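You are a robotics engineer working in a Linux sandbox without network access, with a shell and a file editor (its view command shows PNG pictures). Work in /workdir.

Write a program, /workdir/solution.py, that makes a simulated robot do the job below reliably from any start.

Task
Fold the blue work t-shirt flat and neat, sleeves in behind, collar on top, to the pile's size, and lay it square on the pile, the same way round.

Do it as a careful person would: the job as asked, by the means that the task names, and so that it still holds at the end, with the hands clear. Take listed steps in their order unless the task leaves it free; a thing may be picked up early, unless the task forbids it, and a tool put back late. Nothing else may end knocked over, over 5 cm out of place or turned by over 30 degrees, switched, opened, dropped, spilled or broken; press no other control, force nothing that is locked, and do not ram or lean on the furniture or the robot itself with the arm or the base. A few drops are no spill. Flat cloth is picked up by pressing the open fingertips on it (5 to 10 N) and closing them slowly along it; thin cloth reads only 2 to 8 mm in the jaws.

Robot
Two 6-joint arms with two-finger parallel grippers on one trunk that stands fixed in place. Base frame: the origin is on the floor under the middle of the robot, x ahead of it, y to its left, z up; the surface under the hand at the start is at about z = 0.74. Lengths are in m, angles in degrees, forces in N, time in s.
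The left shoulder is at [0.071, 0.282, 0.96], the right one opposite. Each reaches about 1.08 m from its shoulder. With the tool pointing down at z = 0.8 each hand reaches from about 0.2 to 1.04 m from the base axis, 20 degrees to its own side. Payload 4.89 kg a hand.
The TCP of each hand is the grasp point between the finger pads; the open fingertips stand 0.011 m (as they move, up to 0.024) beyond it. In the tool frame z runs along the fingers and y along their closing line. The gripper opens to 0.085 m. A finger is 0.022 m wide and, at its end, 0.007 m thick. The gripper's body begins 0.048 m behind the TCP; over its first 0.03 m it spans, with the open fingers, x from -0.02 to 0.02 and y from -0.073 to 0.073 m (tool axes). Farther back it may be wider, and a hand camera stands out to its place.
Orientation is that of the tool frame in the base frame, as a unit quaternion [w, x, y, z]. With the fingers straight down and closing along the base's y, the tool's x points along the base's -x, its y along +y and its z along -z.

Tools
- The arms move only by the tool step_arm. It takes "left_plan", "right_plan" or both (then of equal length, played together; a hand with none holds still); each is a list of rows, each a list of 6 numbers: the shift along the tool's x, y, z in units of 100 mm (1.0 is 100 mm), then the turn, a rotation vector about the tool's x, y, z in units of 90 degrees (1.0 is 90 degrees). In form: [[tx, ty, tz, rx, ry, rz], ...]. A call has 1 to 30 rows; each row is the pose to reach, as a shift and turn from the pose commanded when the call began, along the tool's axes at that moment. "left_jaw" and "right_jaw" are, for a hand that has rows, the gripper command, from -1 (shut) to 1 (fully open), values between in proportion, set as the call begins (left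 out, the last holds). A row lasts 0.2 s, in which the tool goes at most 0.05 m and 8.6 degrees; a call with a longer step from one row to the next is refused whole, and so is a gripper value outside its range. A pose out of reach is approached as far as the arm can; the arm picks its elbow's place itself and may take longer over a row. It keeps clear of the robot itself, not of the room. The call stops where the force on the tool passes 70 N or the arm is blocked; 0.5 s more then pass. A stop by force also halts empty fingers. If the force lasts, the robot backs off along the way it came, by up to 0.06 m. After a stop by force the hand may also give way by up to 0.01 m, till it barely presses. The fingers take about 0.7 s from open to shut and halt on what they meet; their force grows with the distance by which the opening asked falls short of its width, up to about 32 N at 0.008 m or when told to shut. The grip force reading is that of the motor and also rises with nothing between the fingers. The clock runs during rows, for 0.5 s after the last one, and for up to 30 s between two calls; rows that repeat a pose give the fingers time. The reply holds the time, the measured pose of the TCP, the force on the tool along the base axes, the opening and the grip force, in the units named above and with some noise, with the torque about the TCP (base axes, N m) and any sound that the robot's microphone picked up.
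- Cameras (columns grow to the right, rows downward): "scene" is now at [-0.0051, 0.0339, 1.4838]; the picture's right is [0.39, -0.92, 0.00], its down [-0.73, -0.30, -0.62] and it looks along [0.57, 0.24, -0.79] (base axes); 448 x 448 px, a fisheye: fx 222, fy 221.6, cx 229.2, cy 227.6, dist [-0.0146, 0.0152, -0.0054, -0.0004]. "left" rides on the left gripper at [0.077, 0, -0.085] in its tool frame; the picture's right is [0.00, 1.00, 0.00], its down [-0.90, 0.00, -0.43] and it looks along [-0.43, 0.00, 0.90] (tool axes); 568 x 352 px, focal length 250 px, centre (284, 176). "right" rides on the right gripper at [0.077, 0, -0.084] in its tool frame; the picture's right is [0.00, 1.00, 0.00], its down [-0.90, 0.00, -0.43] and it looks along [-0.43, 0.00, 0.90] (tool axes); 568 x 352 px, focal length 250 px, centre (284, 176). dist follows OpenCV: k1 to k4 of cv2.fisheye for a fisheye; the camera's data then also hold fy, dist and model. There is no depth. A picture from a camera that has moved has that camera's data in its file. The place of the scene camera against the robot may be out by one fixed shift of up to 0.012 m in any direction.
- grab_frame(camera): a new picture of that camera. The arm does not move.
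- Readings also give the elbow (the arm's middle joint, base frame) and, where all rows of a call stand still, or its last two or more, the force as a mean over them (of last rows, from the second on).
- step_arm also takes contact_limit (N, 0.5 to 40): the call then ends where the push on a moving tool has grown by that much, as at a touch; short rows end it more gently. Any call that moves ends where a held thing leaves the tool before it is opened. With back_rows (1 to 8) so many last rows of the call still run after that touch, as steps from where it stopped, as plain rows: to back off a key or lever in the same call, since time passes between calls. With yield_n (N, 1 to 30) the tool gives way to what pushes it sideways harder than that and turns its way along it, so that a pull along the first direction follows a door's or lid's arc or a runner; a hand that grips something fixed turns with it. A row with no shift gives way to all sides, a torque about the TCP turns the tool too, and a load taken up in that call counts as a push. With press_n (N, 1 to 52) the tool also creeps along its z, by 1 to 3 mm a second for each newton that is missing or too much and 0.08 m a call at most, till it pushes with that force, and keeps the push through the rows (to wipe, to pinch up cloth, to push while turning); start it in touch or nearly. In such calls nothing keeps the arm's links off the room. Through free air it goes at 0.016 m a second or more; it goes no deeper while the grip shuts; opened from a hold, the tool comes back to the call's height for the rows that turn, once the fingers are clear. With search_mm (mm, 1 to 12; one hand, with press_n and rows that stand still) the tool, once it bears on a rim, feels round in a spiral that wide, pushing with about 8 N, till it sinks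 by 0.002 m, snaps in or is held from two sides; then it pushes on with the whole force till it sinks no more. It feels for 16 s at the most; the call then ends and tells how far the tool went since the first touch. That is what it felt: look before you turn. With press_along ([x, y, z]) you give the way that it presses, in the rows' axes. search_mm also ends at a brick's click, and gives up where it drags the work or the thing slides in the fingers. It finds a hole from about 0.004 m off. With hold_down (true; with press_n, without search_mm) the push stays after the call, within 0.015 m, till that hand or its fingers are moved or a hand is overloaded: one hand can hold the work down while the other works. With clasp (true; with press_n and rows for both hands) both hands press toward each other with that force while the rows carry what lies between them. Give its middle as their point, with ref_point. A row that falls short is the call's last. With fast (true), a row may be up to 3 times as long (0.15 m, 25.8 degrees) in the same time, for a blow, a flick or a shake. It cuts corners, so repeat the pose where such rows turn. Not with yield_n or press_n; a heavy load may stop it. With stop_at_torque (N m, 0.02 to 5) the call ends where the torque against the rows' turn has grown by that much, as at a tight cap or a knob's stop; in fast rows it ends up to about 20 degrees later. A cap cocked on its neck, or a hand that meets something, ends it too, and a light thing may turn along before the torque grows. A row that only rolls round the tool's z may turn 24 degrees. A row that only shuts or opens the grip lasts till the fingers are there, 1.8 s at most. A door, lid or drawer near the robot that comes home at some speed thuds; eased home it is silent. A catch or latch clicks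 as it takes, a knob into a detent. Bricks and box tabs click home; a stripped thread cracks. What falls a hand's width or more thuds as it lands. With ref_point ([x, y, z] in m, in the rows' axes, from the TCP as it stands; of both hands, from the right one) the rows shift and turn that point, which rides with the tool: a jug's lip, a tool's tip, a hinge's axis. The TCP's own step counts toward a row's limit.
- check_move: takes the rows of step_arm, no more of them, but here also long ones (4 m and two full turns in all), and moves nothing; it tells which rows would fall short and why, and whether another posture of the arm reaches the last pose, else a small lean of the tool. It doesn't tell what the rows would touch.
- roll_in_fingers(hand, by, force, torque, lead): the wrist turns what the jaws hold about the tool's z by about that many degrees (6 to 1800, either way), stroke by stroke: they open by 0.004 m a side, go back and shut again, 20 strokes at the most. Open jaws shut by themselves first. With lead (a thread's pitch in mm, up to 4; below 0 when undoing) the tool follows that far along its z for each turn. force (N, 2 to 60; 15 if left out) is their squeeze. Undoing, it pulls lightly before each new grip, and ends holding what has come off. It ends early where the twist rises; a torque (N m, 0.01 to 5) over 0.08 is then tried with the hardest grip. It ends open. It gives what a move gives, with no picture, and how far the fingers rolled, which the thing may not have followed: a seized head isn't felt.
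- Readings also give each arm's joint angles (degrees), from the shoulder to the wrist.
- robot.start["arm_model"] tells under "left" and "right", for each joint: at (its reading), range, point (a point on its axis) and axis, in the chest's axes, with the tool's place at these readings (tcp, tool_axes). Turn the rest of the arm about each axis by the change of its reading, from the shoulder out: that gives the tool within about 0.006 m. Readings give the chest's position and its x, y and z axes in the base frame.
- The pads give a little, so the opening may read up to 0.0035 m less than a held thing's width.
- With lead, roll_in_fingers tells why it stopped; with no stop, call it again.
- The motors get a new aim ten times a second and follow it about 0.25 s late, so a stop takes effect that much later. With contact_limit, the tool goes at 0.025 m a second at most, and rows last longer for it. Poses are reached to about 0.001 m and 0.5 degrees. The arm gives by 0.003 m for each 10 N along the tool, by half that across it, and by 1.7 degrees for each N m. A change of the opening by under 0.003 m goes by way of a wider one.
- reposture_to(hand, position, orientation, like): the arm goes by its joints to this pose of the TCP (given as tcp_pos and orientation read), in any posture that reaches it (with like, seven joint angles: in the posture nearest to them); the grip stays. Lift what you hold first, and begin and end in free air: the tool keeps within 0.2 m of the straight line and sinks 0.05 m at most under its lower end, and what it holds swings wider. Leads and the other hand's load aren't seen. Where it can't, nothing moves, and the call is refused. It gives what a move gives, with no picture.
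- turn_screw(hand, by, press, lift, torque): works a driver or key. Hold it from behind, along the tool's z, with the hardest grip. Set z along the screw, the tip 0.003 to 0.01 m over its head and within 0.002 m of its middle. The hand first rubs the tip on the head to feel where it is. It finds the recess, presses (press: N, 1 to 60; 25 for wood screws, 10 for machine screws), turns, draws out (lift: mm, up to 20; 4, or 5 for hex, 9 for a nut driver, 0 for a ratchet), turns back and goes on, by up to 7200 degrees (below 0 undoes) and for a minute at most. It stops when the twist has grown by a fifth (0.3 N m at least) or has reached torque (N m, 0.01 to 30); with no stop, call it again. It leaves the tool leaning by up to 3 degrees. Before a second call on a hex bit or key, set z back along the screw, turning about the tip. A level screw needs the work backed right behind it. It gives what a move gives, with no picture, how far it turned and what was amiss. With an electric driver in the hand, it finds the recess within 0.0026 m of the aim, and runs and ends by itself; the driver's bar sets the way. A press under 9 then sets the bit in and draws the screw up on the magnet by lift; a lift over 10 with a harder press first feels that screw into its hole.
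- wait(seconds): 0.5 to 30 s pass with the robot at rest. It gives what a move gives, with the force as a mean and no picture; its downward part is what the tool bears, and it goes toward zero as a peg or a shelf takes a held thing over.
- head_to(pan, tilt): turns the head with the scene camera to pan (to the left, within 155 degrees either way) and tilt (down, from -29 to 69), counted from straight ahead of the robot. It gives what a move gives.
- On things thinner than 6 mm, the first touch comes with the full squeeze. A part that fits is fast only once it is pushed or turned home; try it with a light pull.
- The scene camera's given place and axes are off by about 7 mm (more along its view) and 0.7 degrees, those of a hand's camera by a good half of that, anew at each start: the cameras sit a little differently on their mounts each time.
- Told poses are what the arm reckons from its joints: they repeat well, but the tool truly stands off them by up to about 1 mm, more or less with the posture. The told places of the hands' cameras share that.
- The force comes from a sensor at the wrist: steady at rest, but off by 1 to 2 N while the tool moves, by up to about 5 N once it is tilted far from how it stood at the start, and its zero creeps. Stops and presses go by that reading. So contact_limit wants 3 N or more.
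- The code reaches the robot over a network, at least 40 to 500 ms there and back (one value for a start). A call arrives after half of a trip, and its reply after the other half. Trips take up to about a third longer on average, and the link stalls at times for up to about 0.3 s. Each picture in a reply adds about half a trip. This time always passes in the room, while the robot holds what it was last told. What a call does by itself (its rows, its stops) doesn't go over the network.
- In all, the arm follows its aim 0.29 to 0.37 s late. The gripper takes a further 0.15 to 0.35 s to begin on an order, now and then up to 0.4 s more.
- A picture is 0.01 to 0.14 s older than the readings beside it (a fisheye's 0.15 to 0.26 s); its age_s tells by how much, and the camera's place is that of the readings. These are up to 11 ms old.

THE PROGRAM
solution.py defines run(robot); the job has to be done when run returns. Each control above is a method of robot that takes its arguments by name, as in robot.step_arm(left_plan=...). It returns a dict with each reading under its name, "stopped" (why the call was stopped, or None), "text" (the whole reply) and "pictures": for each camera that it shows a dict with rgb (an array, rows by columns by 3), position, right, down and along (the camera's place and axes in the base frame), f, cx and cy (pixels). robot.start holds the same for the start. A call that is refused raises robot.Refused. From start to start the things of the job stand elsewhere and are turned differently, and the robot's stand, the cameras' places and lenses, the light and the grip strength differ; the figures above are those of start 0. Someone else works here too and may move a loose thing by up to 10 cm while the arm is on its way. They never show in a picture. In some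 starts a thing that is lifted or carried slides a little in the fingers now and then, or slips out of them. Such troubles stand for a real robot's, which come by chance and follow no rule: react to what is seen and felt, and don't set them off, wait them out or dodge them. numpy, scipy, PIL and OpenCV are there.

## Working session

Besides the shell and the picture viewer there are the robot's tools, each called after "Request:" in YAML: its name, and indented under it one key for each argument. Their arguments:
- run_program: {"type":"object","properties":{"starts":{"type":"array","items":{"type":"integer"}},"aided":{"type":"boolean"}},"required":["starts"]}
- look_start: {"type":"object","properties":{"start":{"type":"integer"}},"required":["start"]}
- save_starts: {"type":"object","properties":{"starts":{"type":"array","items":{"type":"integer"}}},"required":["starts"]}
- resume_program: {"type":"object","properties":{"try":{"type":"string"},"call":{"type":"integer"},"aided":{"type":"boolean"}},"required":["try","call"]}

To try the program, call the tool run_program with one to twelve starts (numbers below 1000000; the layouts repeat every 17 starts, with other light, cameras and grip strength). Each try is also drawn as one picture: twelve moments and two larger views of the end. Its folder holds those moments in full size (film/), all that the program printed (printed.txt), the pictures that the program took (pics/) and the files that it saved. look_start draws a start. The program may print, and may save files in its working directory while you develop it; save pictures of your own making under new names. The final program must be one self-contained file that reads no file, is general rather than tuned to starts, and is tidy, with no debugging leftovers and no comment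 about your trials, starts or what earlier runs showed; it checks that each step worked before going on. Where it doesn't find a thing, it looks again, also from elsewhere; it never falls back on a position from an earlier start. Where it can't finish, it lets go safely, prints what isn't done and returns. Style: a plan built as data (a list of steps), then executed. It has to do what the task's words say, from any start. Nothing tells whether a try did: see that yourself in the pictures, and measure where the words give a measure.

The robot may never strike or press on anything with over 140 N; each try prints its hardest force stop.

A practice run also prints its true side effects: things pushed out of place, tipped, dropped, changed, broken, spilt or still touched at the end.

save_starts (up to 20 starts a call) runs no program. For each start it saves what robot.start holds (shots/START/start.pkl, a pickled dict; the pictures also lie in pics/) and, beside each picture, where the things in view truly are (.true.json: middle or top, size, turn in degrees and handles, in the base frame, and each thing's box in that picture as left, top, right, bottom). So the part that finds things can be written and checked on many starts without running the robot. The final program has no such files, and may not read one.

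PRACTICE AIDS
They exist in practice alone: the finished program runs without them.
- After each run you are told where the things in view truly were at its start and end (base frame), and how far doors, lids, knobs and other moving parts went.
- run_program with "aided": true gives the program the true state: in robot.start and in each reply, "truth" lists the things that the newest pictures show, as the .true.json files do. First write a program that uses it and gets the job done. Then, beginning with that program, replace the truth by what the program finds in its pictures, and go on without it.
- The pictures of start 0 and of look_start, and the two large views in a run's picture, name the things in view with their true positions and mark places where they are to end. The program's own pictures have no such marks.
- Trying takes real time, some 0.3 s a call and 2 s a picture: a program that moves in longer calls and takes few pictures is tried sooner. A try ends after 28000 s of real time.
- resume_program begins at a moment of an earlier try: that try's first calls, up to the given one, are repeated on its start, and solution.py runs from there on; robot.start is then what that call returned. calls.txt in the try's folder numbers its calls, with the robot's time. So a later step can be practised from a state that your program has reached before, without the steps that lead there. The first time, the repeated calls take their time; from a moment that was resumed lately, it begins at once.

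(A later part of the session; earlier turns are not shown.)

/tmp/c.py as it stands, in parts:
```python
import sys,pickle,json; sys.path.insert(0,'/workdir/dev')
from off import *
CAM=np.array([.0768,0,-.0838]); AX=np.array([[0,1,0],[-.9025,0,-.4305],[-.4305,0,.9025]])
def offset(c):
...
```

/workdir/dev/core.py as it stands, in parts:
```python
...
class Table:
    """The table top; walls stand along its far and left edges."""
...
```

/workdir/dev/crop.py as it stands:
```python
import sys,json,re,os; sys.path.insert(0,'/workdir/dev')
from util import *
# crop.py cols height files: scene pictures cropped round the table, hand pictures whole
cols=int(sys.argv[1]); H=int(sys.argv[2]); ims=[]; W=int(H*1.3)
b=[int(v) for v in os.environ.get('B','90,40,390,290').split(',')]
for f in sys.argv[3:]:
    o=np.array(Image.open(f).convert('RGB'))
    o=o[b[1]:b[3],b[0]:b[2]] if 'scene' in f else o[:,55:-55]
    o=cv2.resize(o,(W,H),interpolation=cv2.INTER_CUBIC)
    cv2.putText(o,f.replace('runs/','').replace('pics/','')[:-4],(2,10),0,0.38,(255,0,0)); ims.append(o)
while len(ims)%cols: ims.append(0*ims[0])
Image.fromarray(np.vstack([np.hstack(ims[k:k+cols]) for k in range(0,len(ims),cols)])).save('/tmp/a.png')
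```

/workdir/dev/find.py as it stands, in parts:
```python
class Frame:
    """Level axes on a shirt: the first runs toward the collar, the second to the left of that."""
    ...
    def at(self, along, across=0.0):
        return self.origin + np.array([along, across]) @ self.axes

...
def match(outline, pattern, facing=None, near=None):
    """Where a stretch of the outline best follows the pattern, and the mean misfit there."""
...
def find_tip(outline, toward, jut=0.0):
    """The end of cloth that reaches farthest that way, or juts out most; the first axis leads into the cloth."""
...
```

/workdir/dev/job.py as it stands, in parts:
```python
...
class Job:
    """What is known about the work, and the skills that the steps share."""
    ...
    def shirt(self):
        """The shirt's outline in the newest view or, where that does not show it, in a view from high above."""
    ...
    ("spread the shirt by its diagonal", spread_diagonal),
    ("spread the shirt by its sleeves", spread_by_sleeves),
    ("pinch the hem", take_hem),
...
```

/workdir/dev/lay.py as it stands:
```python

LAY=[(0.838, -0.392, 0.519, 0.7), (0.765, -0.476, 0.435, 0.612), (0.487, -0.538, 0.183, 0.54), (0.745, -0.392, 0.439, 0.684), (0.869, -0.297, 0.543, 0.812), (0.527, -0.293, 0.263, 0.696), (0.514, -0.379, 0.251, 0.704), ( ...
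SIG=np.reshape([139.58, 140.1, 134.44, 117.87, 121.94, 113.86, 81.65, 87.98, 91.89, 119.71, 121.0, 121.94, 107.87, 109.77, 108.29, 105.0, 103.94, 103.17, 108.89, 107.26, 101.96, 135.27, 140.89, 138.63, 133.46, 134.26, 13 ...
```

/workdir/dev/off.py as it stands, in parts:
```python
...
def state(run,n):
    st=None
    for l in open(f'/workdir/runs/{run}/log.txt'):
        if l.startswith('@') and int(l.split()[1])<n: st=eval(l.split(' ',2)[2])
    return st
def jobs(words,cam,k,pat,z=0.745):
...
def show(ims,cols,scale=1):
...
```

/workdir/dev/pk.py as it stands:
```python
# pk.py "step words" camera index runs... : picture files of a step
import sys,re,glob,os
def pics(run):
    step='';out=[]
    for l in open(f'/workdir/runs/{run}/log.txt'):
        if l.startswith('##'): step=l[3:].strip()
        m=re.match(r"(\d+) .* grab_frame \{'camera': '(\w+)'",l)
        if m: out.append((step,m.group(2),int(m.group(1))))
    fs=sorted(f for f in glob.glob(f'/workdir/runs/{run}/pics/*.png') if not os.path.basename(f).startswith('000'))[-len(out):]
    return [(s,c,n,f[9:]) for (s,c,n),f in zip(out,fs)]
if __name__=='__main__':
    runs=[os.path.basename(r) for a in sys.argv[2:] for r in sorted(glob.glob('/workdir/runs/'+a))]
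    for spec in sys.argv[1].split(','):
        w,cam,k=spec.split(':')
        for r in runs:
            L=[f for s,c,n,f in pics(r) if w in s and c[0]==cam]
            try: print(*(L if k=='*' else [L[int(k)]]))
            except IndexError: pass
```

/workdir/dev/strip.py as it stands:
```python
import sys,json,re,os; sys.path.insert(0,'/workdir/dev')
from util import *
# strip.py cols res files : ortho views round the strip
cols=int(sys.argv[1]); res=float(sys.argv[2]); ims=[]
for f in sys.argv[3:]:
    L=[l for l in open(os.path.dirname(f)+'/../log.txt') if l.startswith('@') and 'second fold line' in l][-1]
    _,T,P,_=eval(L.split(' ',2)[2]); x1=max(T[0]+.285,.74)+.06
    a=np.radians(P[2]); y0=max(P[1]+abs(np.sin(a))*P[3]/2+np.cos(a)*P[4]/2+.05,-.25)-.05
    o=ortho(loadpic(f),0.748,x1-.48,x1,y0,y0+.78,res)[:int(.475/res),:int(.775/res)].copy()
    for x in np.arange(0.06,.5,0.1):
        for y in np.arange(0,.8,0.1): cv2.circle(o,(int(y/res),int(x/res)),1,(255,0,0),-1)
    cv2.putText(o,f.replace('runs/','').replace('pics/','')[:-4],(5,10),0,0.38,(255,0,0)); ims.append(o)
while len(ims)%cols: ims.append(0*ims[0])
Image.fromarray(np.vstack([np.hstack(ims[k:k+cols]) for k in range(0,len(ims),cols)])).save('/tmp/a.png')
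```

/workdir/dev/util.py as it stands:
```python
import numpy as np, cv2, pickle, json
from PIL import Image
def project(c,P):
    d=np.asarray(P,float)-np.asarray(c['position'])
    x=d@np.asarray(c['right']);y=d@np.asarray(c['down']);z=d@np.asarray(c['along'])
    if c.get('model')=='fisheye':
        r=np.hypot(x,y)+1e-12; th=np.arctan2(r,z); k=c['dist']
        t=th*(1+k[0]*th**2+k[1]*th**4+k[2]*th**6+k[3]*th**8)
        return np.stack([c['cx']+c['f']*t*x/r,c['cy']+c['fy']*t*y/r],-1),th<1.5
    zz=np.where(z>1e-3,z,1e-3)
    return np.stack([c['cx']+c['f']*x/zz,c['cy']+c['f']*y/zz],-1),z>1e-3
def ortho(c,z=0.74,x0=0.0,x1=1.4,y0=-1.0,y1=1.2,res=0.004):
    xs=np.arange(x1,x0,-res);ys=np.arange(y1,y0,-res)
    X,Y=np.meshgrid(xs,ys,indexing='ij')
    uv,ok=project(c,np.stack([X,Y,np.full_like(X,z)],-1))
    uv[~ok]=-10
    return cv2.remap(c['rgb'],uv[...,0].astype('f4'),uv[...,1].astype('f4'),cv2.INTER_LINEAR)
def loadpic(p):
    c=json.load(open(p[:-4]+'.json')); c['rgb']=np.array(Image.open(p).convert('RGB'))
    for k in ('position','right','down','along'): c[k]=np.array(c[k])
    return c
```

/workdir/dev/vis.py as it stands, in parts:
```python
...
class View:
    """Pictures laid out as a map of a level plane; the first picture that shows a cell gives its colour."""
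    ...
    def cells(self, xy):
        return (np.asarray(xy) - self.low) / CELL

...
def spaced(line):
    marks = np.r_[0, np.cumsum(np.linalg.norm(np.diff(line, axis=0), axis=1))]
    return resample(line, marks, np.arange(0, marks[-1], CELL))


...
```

```bash
cd /workdir; sed -i '/^rows=\[\]/,$d' /tmp/c.py; cat >> /tmp/c.py <<'E'
O=[]
for f in glob.glob('/workdir/shots/*/pics/*_[lr]*t.png')+[f for r in ('023','026','029','030','031') for f in glob.glob(f'/workdir/runs/{r}*/pics/000_[lr]*t.png')]:
    o,q=offset(loadpic(f))
    if q>.92: O.append(o)
print(len(O),np.mean(O,0)*1000,np.std(O,0)*1000,1000*(AX@(np.array([.011,0,.011])-CAM)-np.mean(O,0)))
ims=[]
for j in jobs("by its sleeves","s","*","029_* 030_* 031_*"):
    pass
for r in sorted(glob.glob('/workdir/runs/029*')+glob.glob('/workdir/runs/03*')):
    r=os.path.basename(r); L=pics(r)
    for i,(s,c,n,f) in enumerate(L):
        if 'by its sleeves' in s and 'by its sleeves' not in L[i-1][0]:
            st=state(r,n); j=Job.__new__(Job); T,P=st[1],st[2]; j.table=Table(*T); j.pile=Frame(P[:2],P[2],np.array(P[3:5]))
            j.view=v=View([loadpic('/workdir/'+f)],(T[0]-0.06,-.35),(T[0]+.75,.75),.745); j.holding=set()
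            o=j.shirt(); fr,m=match(o,spaced([(0.17,0.17),(0,0),(0.17,-0.17)]),0); tip=find_tip(o,(-1,0))
            print(r,round(m,4),round(fr.angle),round(np.linalg.norm(fr.origin-tip.origin),3))
            im=v.rgb.copy()
            for p in spaced([fr.at(.17,.17),fr.origin,fr.at(.17,-.17)]):
                a,b=v.cells(p).astype(int); im[a,b]=(1,0,0)
            im=np.ascontiguousarray(im[::-1,::-1]); cv2.putText(im,f"{r[9:]} {m:.4f}",(2,20),0,.7,(1,0,0),2); ims.append(im[::-1,::-1])
show(ims,6,.7)
E
rm -f /tmp/a.png; python3 /tmp/c.py | tr '\n' ';'
```

```text
106 [ 0.383 -2.512 -3.586] [2.459 2.407 4.588] [ -0.383  21.085 117.47 ];029_start69 0.015 -37 0.015;029_start71 0.0146 -39 0.016;029_start75 0.0133 -32 0.015;029_start76 0.015 -36 0.013;029_start80 0.0109 -30 0.012;029_start81 0.0149 -38 0.018;029_start82 0.0175 -34 0.011;029_start84 0.0136 -38 0.022;030_start201 0.0157 -34 0.01;030_start204 0.0152 -34 0.015;030_start206 0.0056 -24 0.008;030_start208 0.0068 -26 0.009;030_start210 0.0153 -36 0.015;030_start212 0.0142 -34 0.014;030_start216 0.0153 -40 0.014;031_start221 0.0149 -38 0.014;031_start223 0.0137 -37 0.011;031_start225 0.0112 -30 0.01;031_start225 0.0119 -13 0.017;031_start227 0.0134 -35 0.015;031_start229 0.0149 -33 0.012;031_start232 0.0139 -33 0.01;031_start232 0.0224 -16 0.036;031_start233 0.0098 -30 0.018;
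```

View /tmp/a.png

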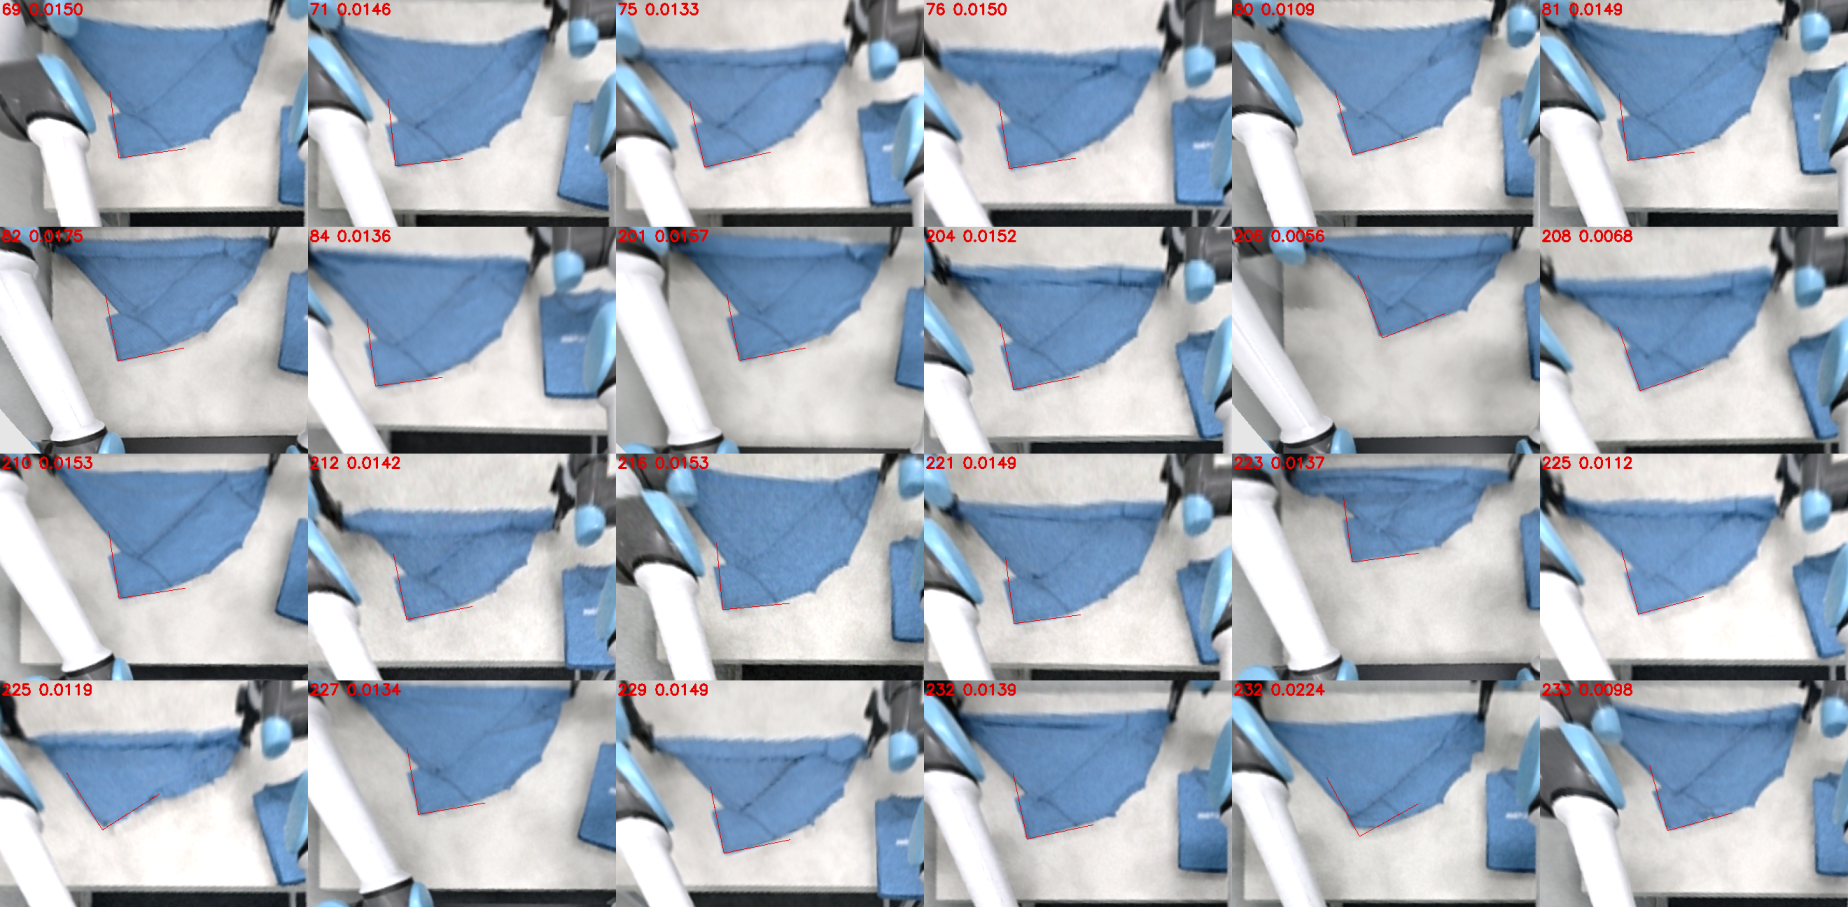

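```bash
cd /workdir; rm -f /tmp/a.png; pk(){ python3 dev/pk.py "$@"; }; python3 dev/strip.py 4 0.0017 $(pk "pinch the cross:l:0" "031_*"); cp /tmp/a.png /tmp/b.png; B=130,30,400,260 python3 dev/crop.py 7 220 $(pk "onto the pile:s:0,onto the pile:s:1,onto the pile:l:0,onto the pile:r:0" "031_*"); grep -h TILT runs/031*/log.txt
```

```text
TILT 0 [ 0. 35.  0.] [180.  10.   0.] [ 0. 55.  0.] [172.  -3.  34.] [-79.  47. -43.] [98. 32. 12.] [-85.  39. -27.] [103.  36.  -0.]
TILT 0 [-0. 35. -0.] [180.  -0.   0.] [-0. 47. -0.] [179.  -8.  15.] [-92.  37. -44.] [93. 34. 11.] [-91.  21. -34.] [95. 20.  2.]
TILT 0 [-2. 35. -1.] [178.  -0.   0.] [-2. 55. -2.] [173. -11.  41.] [-77.  49. -41.] [104.  29.  24.] [-83.  40. -25.] [109.  33.  11.]
TILT 0 [-0. 35. -0.] [180.  -0.   0.] [-0. 55. -0.] [176. -14.  30.] [-111.   23.  -63.] [70. 38.  4.] [-116.   20.  -43.] [75. 10. -3.]
TILT 0 [-11.  39.  -8.] [179.  20.  -0.] [-12.  51.  -8.] [174.  13.  19.] [-114.   43.  -51.] [ 83.  33. -13.] [-111.   24.  -40.] [ 86.  34. -20.]
TILT 0 [ 0. 35.  0.] [180.  -0.  -0.] [ 0. 47.  0.] [178.  -7.  30.] [-97.  32. -48.] [88. 35.  7.] [-101.   31.  -37.] [90. 25.  0.]
TILT 0.005 [-2. 35. -1.] [178.  -0.   0.] [-2. 47. -1.] [177.  -7.  20.] [-98.  48. -46.] [91. 35.  9.] [-98.  32. -35.] [93. 35.  2.]
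```

View /tmp/b.png

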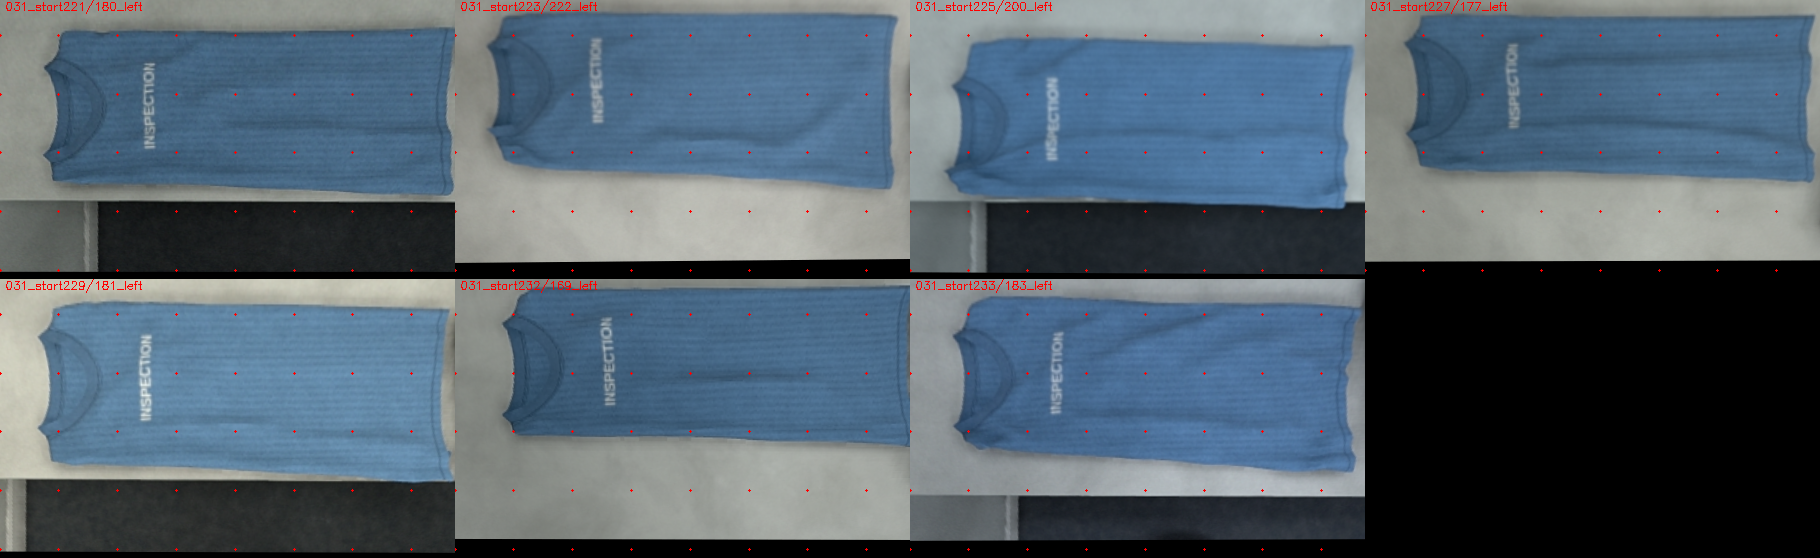

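View /tmp/a.png

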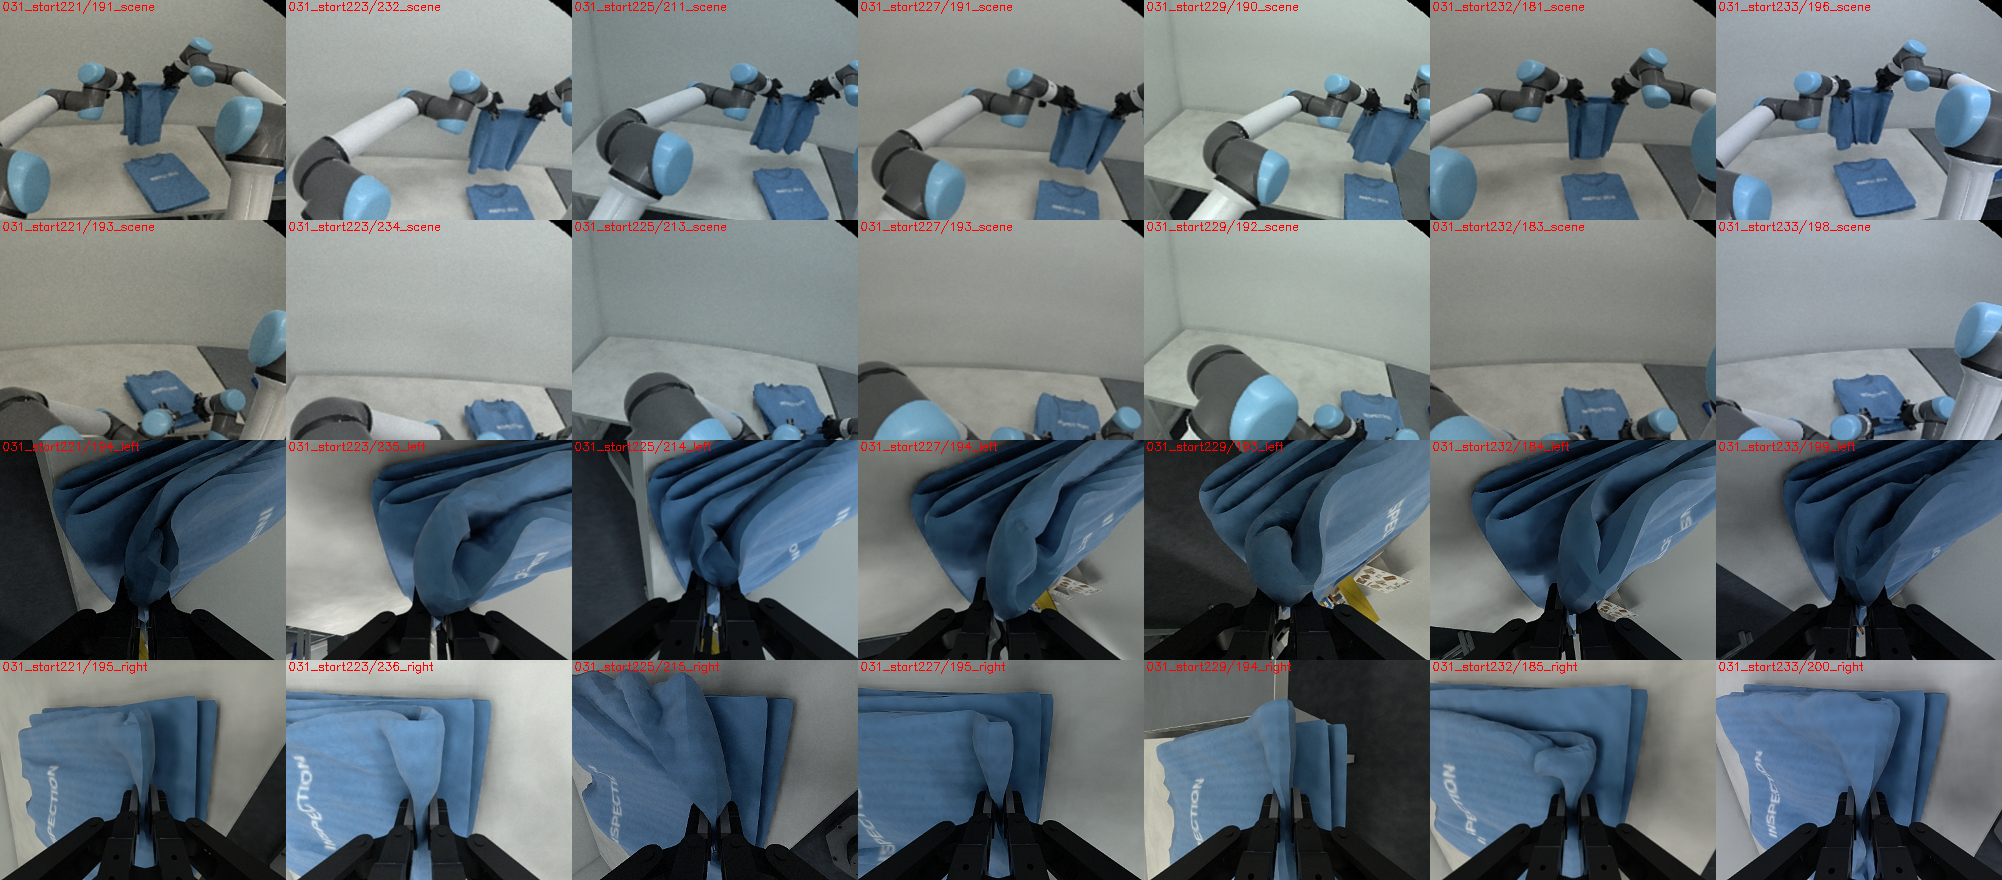

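```bash
cd /workdir/dev; cat ed.py m11.py mock.py; nproc
```

```text
class Ed:
    def __init__(s,p): s.p='/workdir/dev/'+p; s.s=open(s.p).read()
    def __enter__(s): return s
    def __exit__(s,t,*a):
        if t is None: open(s.p,'w').write(s.s)
    def sub(s,a,b):
        assert s.s.count(a)==1,(a,s.s.count(a)); s.s=s.s.replace(a,b)
    def fn(s,name,new):
        """replace the def/class starting with name (with its indent) up to the next one at the same or lower indent"""
        import re
        i=s.s.index(name); ind=len(name)-len(name.lstrip())
        m=re.compile(r'\n+(?= {0,%d}\S)'%ind).search(s.s,i+5); s.s=s.s[:i]+new.rstrip('\n')+(s.s[m.start():] if m else '\n')
import sys,json,os,time,traceback; sys.path.insert(0,'/workdir/dev'); os.chdir('/tmp')
os.environ['OMP_NUM_THREADS']=os.environ['OPENBLAS_NUM_THREADS']='1'
from mock import *
exec(open('/workdir/dev/lay.py').read())
HALF=np.vstack([[(0,0.235),(0.385,0.235),(0.37,0.275),(0.51,0.335)],S.NECK[::-1]+[0.66,0]])
SH=np.vstack([HALF*[1,-1],HALF[::-1]])
def ring(P): P=np.array(P,float); return S.spaced(np.vstack([P,P[:1]]))
def one(n):
    import io,contextlib; out=io.StringIO()
    with contextlib.redirect_stdout(out):
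        tr=json.load(open(f'/workdir/shots/{n}/pics/000_scene.true.json'))['things']; _,_,x0,yl=LAY[n]; x0+=(x0-.2)*.05; S.refine_table=lambda v,t:S.Table(x0,x0+.75,yl-1.385,yl)
        p=max((t for t in tr if t['name'].startswith('folded')),key=lambda t:t['centre'][2])
        m=Mock(n); m.table=S.Table(x0,x0+.75,yl-1.4,yl); job=S.Job(m); st={}
        st['pile']=S.Frame(p['centre'][:2],p['yaw']+90,np.array([.36,.276]))
        S.find_table=lambda *a:m.table; S.find_pile=lambda v:st['pile']; S.find_rim=lambda *a:0; S.find_again=lambda *a:(st['pile'],0); m.note=lambda *a:a[0]=='TILT' and print('  ',*a); mt=S.match; S.match=lambda o,p,f=None,n=None:mt(o,p,f)
        class V: 
            seen=cloth=np.ones((9,9),bool); xy=np.zeros((9,9,2)); z=0; area=lambda s,o:s.seen
        def pic(*a,**k): job.view=V(); return job.view
        job.picture=pic; S.printed=lambda v:v.seen; job.shirt=lambda:st['o']; job.loose_cloth=lambda:step is not S.take_corner_again or job.holding
        A=np.array(tr[0]['own_corners'][0][:2]); st['o']=ring([A,A+[.2,-.15],A+[.2,.05]])
        job.arms.force=lambda h:np.array([*S.direction(job.held_line()[1]+90)*-S.SIDE[h]*max(job.held_line()[2]-(.76 if step is S.spread_diagonal else .68 if step is S.spread_by_sleeves else .62),0)*60,7*(job.arms.aim[h][2]<(.812 if step is S.take_corner_again and h=='right' else .77))])
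        sp=S.spread
        def spread(job,*a):
            sp(job,*a); c,_,w=job.held_line(); f=max(x0+.12,.46)
            if 'w' not in st: st['o']=ring([c+[0,-.35],c+[0,.35],[f+.05,c[1]+.12]]); st['w']=.64
            else: st['o']=ring([c+[0,-.235],c+[0,.235],[f,c[1]+.235],[f,c[1]-.235]])
            return w
        S.spread=spread
        lk=job.look
        def look(*a):
            if step is S.spread_diagonal: c=job.arms.aim['left'][:2]; st['o']=ring([c+[0,-.47],c+[.1,0],c-[.1,0]])
            if step is S.take_corner_again: c=job.arms.aim['right'][:2]; st['o']=ring([c+[0,.45],c-[.1,0],c+[.1,0]])
            return lk(*a)
        job.look=look
        rel=job.release
        def release(*a,**k): st['h']={h:job.arms.aim[h].copy() for h in S.HANDS}; rel(*a,**k)
        job.release=release
        cg=S.choose_grasps
        def choose(*a,**k):
            return cg(*a,**k)
        S.choose_grasps=choose
        def put(ang,lo,hi,slack=0,off=.12):
            F=S.Frame(st['h']['right'][:2],ang); P=ring(SH); P[:,1]=np.clip(P[:,1],lo,hi)
            st['o']=ring(F.origin+(P+[-.016-slack,off])@F.axes)
        if hasattr(S,'push_pile'):
            pp=S.push_pile
            def push(job,axis,shift,turn):
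                P=st['pile']; st['pile']=S.Frame(P.origin+shift*P.axes[axis],P.angle+turn,P.size); pp(job,axis,shift,turn); print('   push',axis,round(shift,3))
            S.push_pile=push
            sl=S.slide_pile
            def slide(job,shift,turn):
                P=st['pile']; st['pile']=S.Frame(P.origin+shift,P.angle+turn,P.size); print('   slide',shift.round(2),turn); sl(job,shift,turn)
            S.slide_pile=slide
        tp=S.touch_pile
        def touch(job,h): tp(job,h); job.arms.go({'right':[S.moved(job.arms.aim['right'],z=.789)]})
        S.touch_pile=touch
        tr0=job.arms.trace
        def trc(ways):
            paths,strain=tr0(ways)
            if step is S.lay_on_pile and len(paths)==2 and len(ways['left'])>2:
                P=paths; dev=[]
                if 'r' not in st: st['r']={h:S.axes_of(job.arms.aim[h]).T@S.unit(job.arms.aim['left'][:3]-job.arms.aim['right'][:3]) for h in P}; st['g']={h:S.axes_of(job.arms.aim[h]).T@[0,0,-.024] for h in P}
                g={h:P[h][:,:3]+S.axes_of(P[h])@st['g'][h] for h in P}; L=S.unit(g['left']-g['right'])
                print('   dev',*[int(np.degrees(np.arccos(np.clip(np.sum(S.axes_of(P[h])@st['r'][h]*L,-1),-1,1))).max()) for h in S.HANDS],round(strain,3) or '')
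            return paths,strain
        job.arms.trace=trc
        print('layout',n); t=time.time()
        for name,step,*_ in S.BEGIN+S.FOLD[:-1]+S.BEGIN_AGAIN+S.FOLD[:2]+S.LET_GO+S.CLEAR_UP:
            try: step(job)
            except Exception as e:
                print('   FAIL',name,repr(e),[f.lineno for f in traceback.extract_tb(e.__traceback__)][1:]); break
            if step is S.lay_face_up: put(0,-1,1,job.arms.aim['right'][2]-.79,.21)
            if step is S.lay_sideways: st['h']=dict(job.arms.aim); put(82,-.22,1,0,.21)
            if step is S.fold_first_side: print('   lean1',*[np.round(p[4:]) for p in st['h'].values()])
            if step is S.fold_first_side: put(90,-.135,1)
            if step is S.fold_second_side: st['h']['right'][0]+=.27; st['h']['right'][1]+=.012; put(90,-.135,.14)
        print('   calls',m.n,round(m.st['time']),'cpu',round(time.time()-t,1))
from multiprocessing import Pool
with Pool(4,maxtasksperchild=1) as P:
    for o in P.imap(one,[int(a) for a in sys.argv[1:]] or range(17)): print(o,end='')
"""kinematic mock: checks rows, ease and gap"""
import sys,pickle; sys.path.insert(0,'/workdir')
import numpy as np, solution as S
from scipy.spatial.transform import Rotation as R
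class Mock:
    class Refused(Exception): pass
    def __init__(s,n):
        s.start=pickle.load(open(f'/workdir/shots/{n}/start.pkl','rb')); s.st={k:v for k,v in s.start.items() if k!='pictures'}; s.st['text']=''; s.n=0; s.a=None
    def step_arm(s,**k):
        s.n+=1; P={}; 
        rows=len(k.get('left_plan') or k.get('right_plan')); st0=dict(s.st); worst={}
        for i in range(rows):
            for h in S.HANDS:
                if h+'_plan' in k:
                    w,x,y,z=st0[h+'_orientation']; A=R.from_quat([x,y,z,w]); r=np.array(k[h+'_plan'][i])
                    p=np.array(st0[h+'_tcp_pos'])+A.apply(r[:3]*0.1); B=A*R.from_rotvec(r[3:]*90,degrees=True)
                    w,x,y,z=s.st[h+'_orientation']; m=3 if k.get('fast') else 1
                    if np.linalg.norm(p-s.st[h+'_tcp_pos'])>0.05*m or np.degrees((R.from_quat([x,y,z,w]).inv()*B).magnitude())>8.6*m: print('call',s.n,'ROW TOO LONG')
                    x,y,z,w=B.as_quat(); s.st[h+'_tcp_pos']=p.tolist(); s.st[h+'_orientation']=[w,x,y,z]
                    if h+'_jaw' in k: s.st[h+'_width']=max(0.003,(k[h+'_jaw']+1)/2*0.085)
            b=S.Arms.__new__(S.Arms); b.now=s.st; P={h:b.measured(h) for h in S.HANDS}
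            for key,val in [(h,s.table.ease(h,P[h])+0.006) for h in P]+[('gap',S.arms_gap(P)-0.025)]:
                if val<worst.get(key,(0,))[0]: worst[key]=(round(float(val),3),i,rows)
        if worst: print('call',s.n,worst)
        s.st['time']+=rows*0.2+0.7; s.st['stopped']='touch' if k.get('contact_limit',99)<10 else None
        return dict(s.st)
    def head_to(s,**k): s.n+=1; return dict(s.st)
    def grab_frame(s,**k): s.n+=1; return {'text':'','pictures':s.start['pictures']}
2
```

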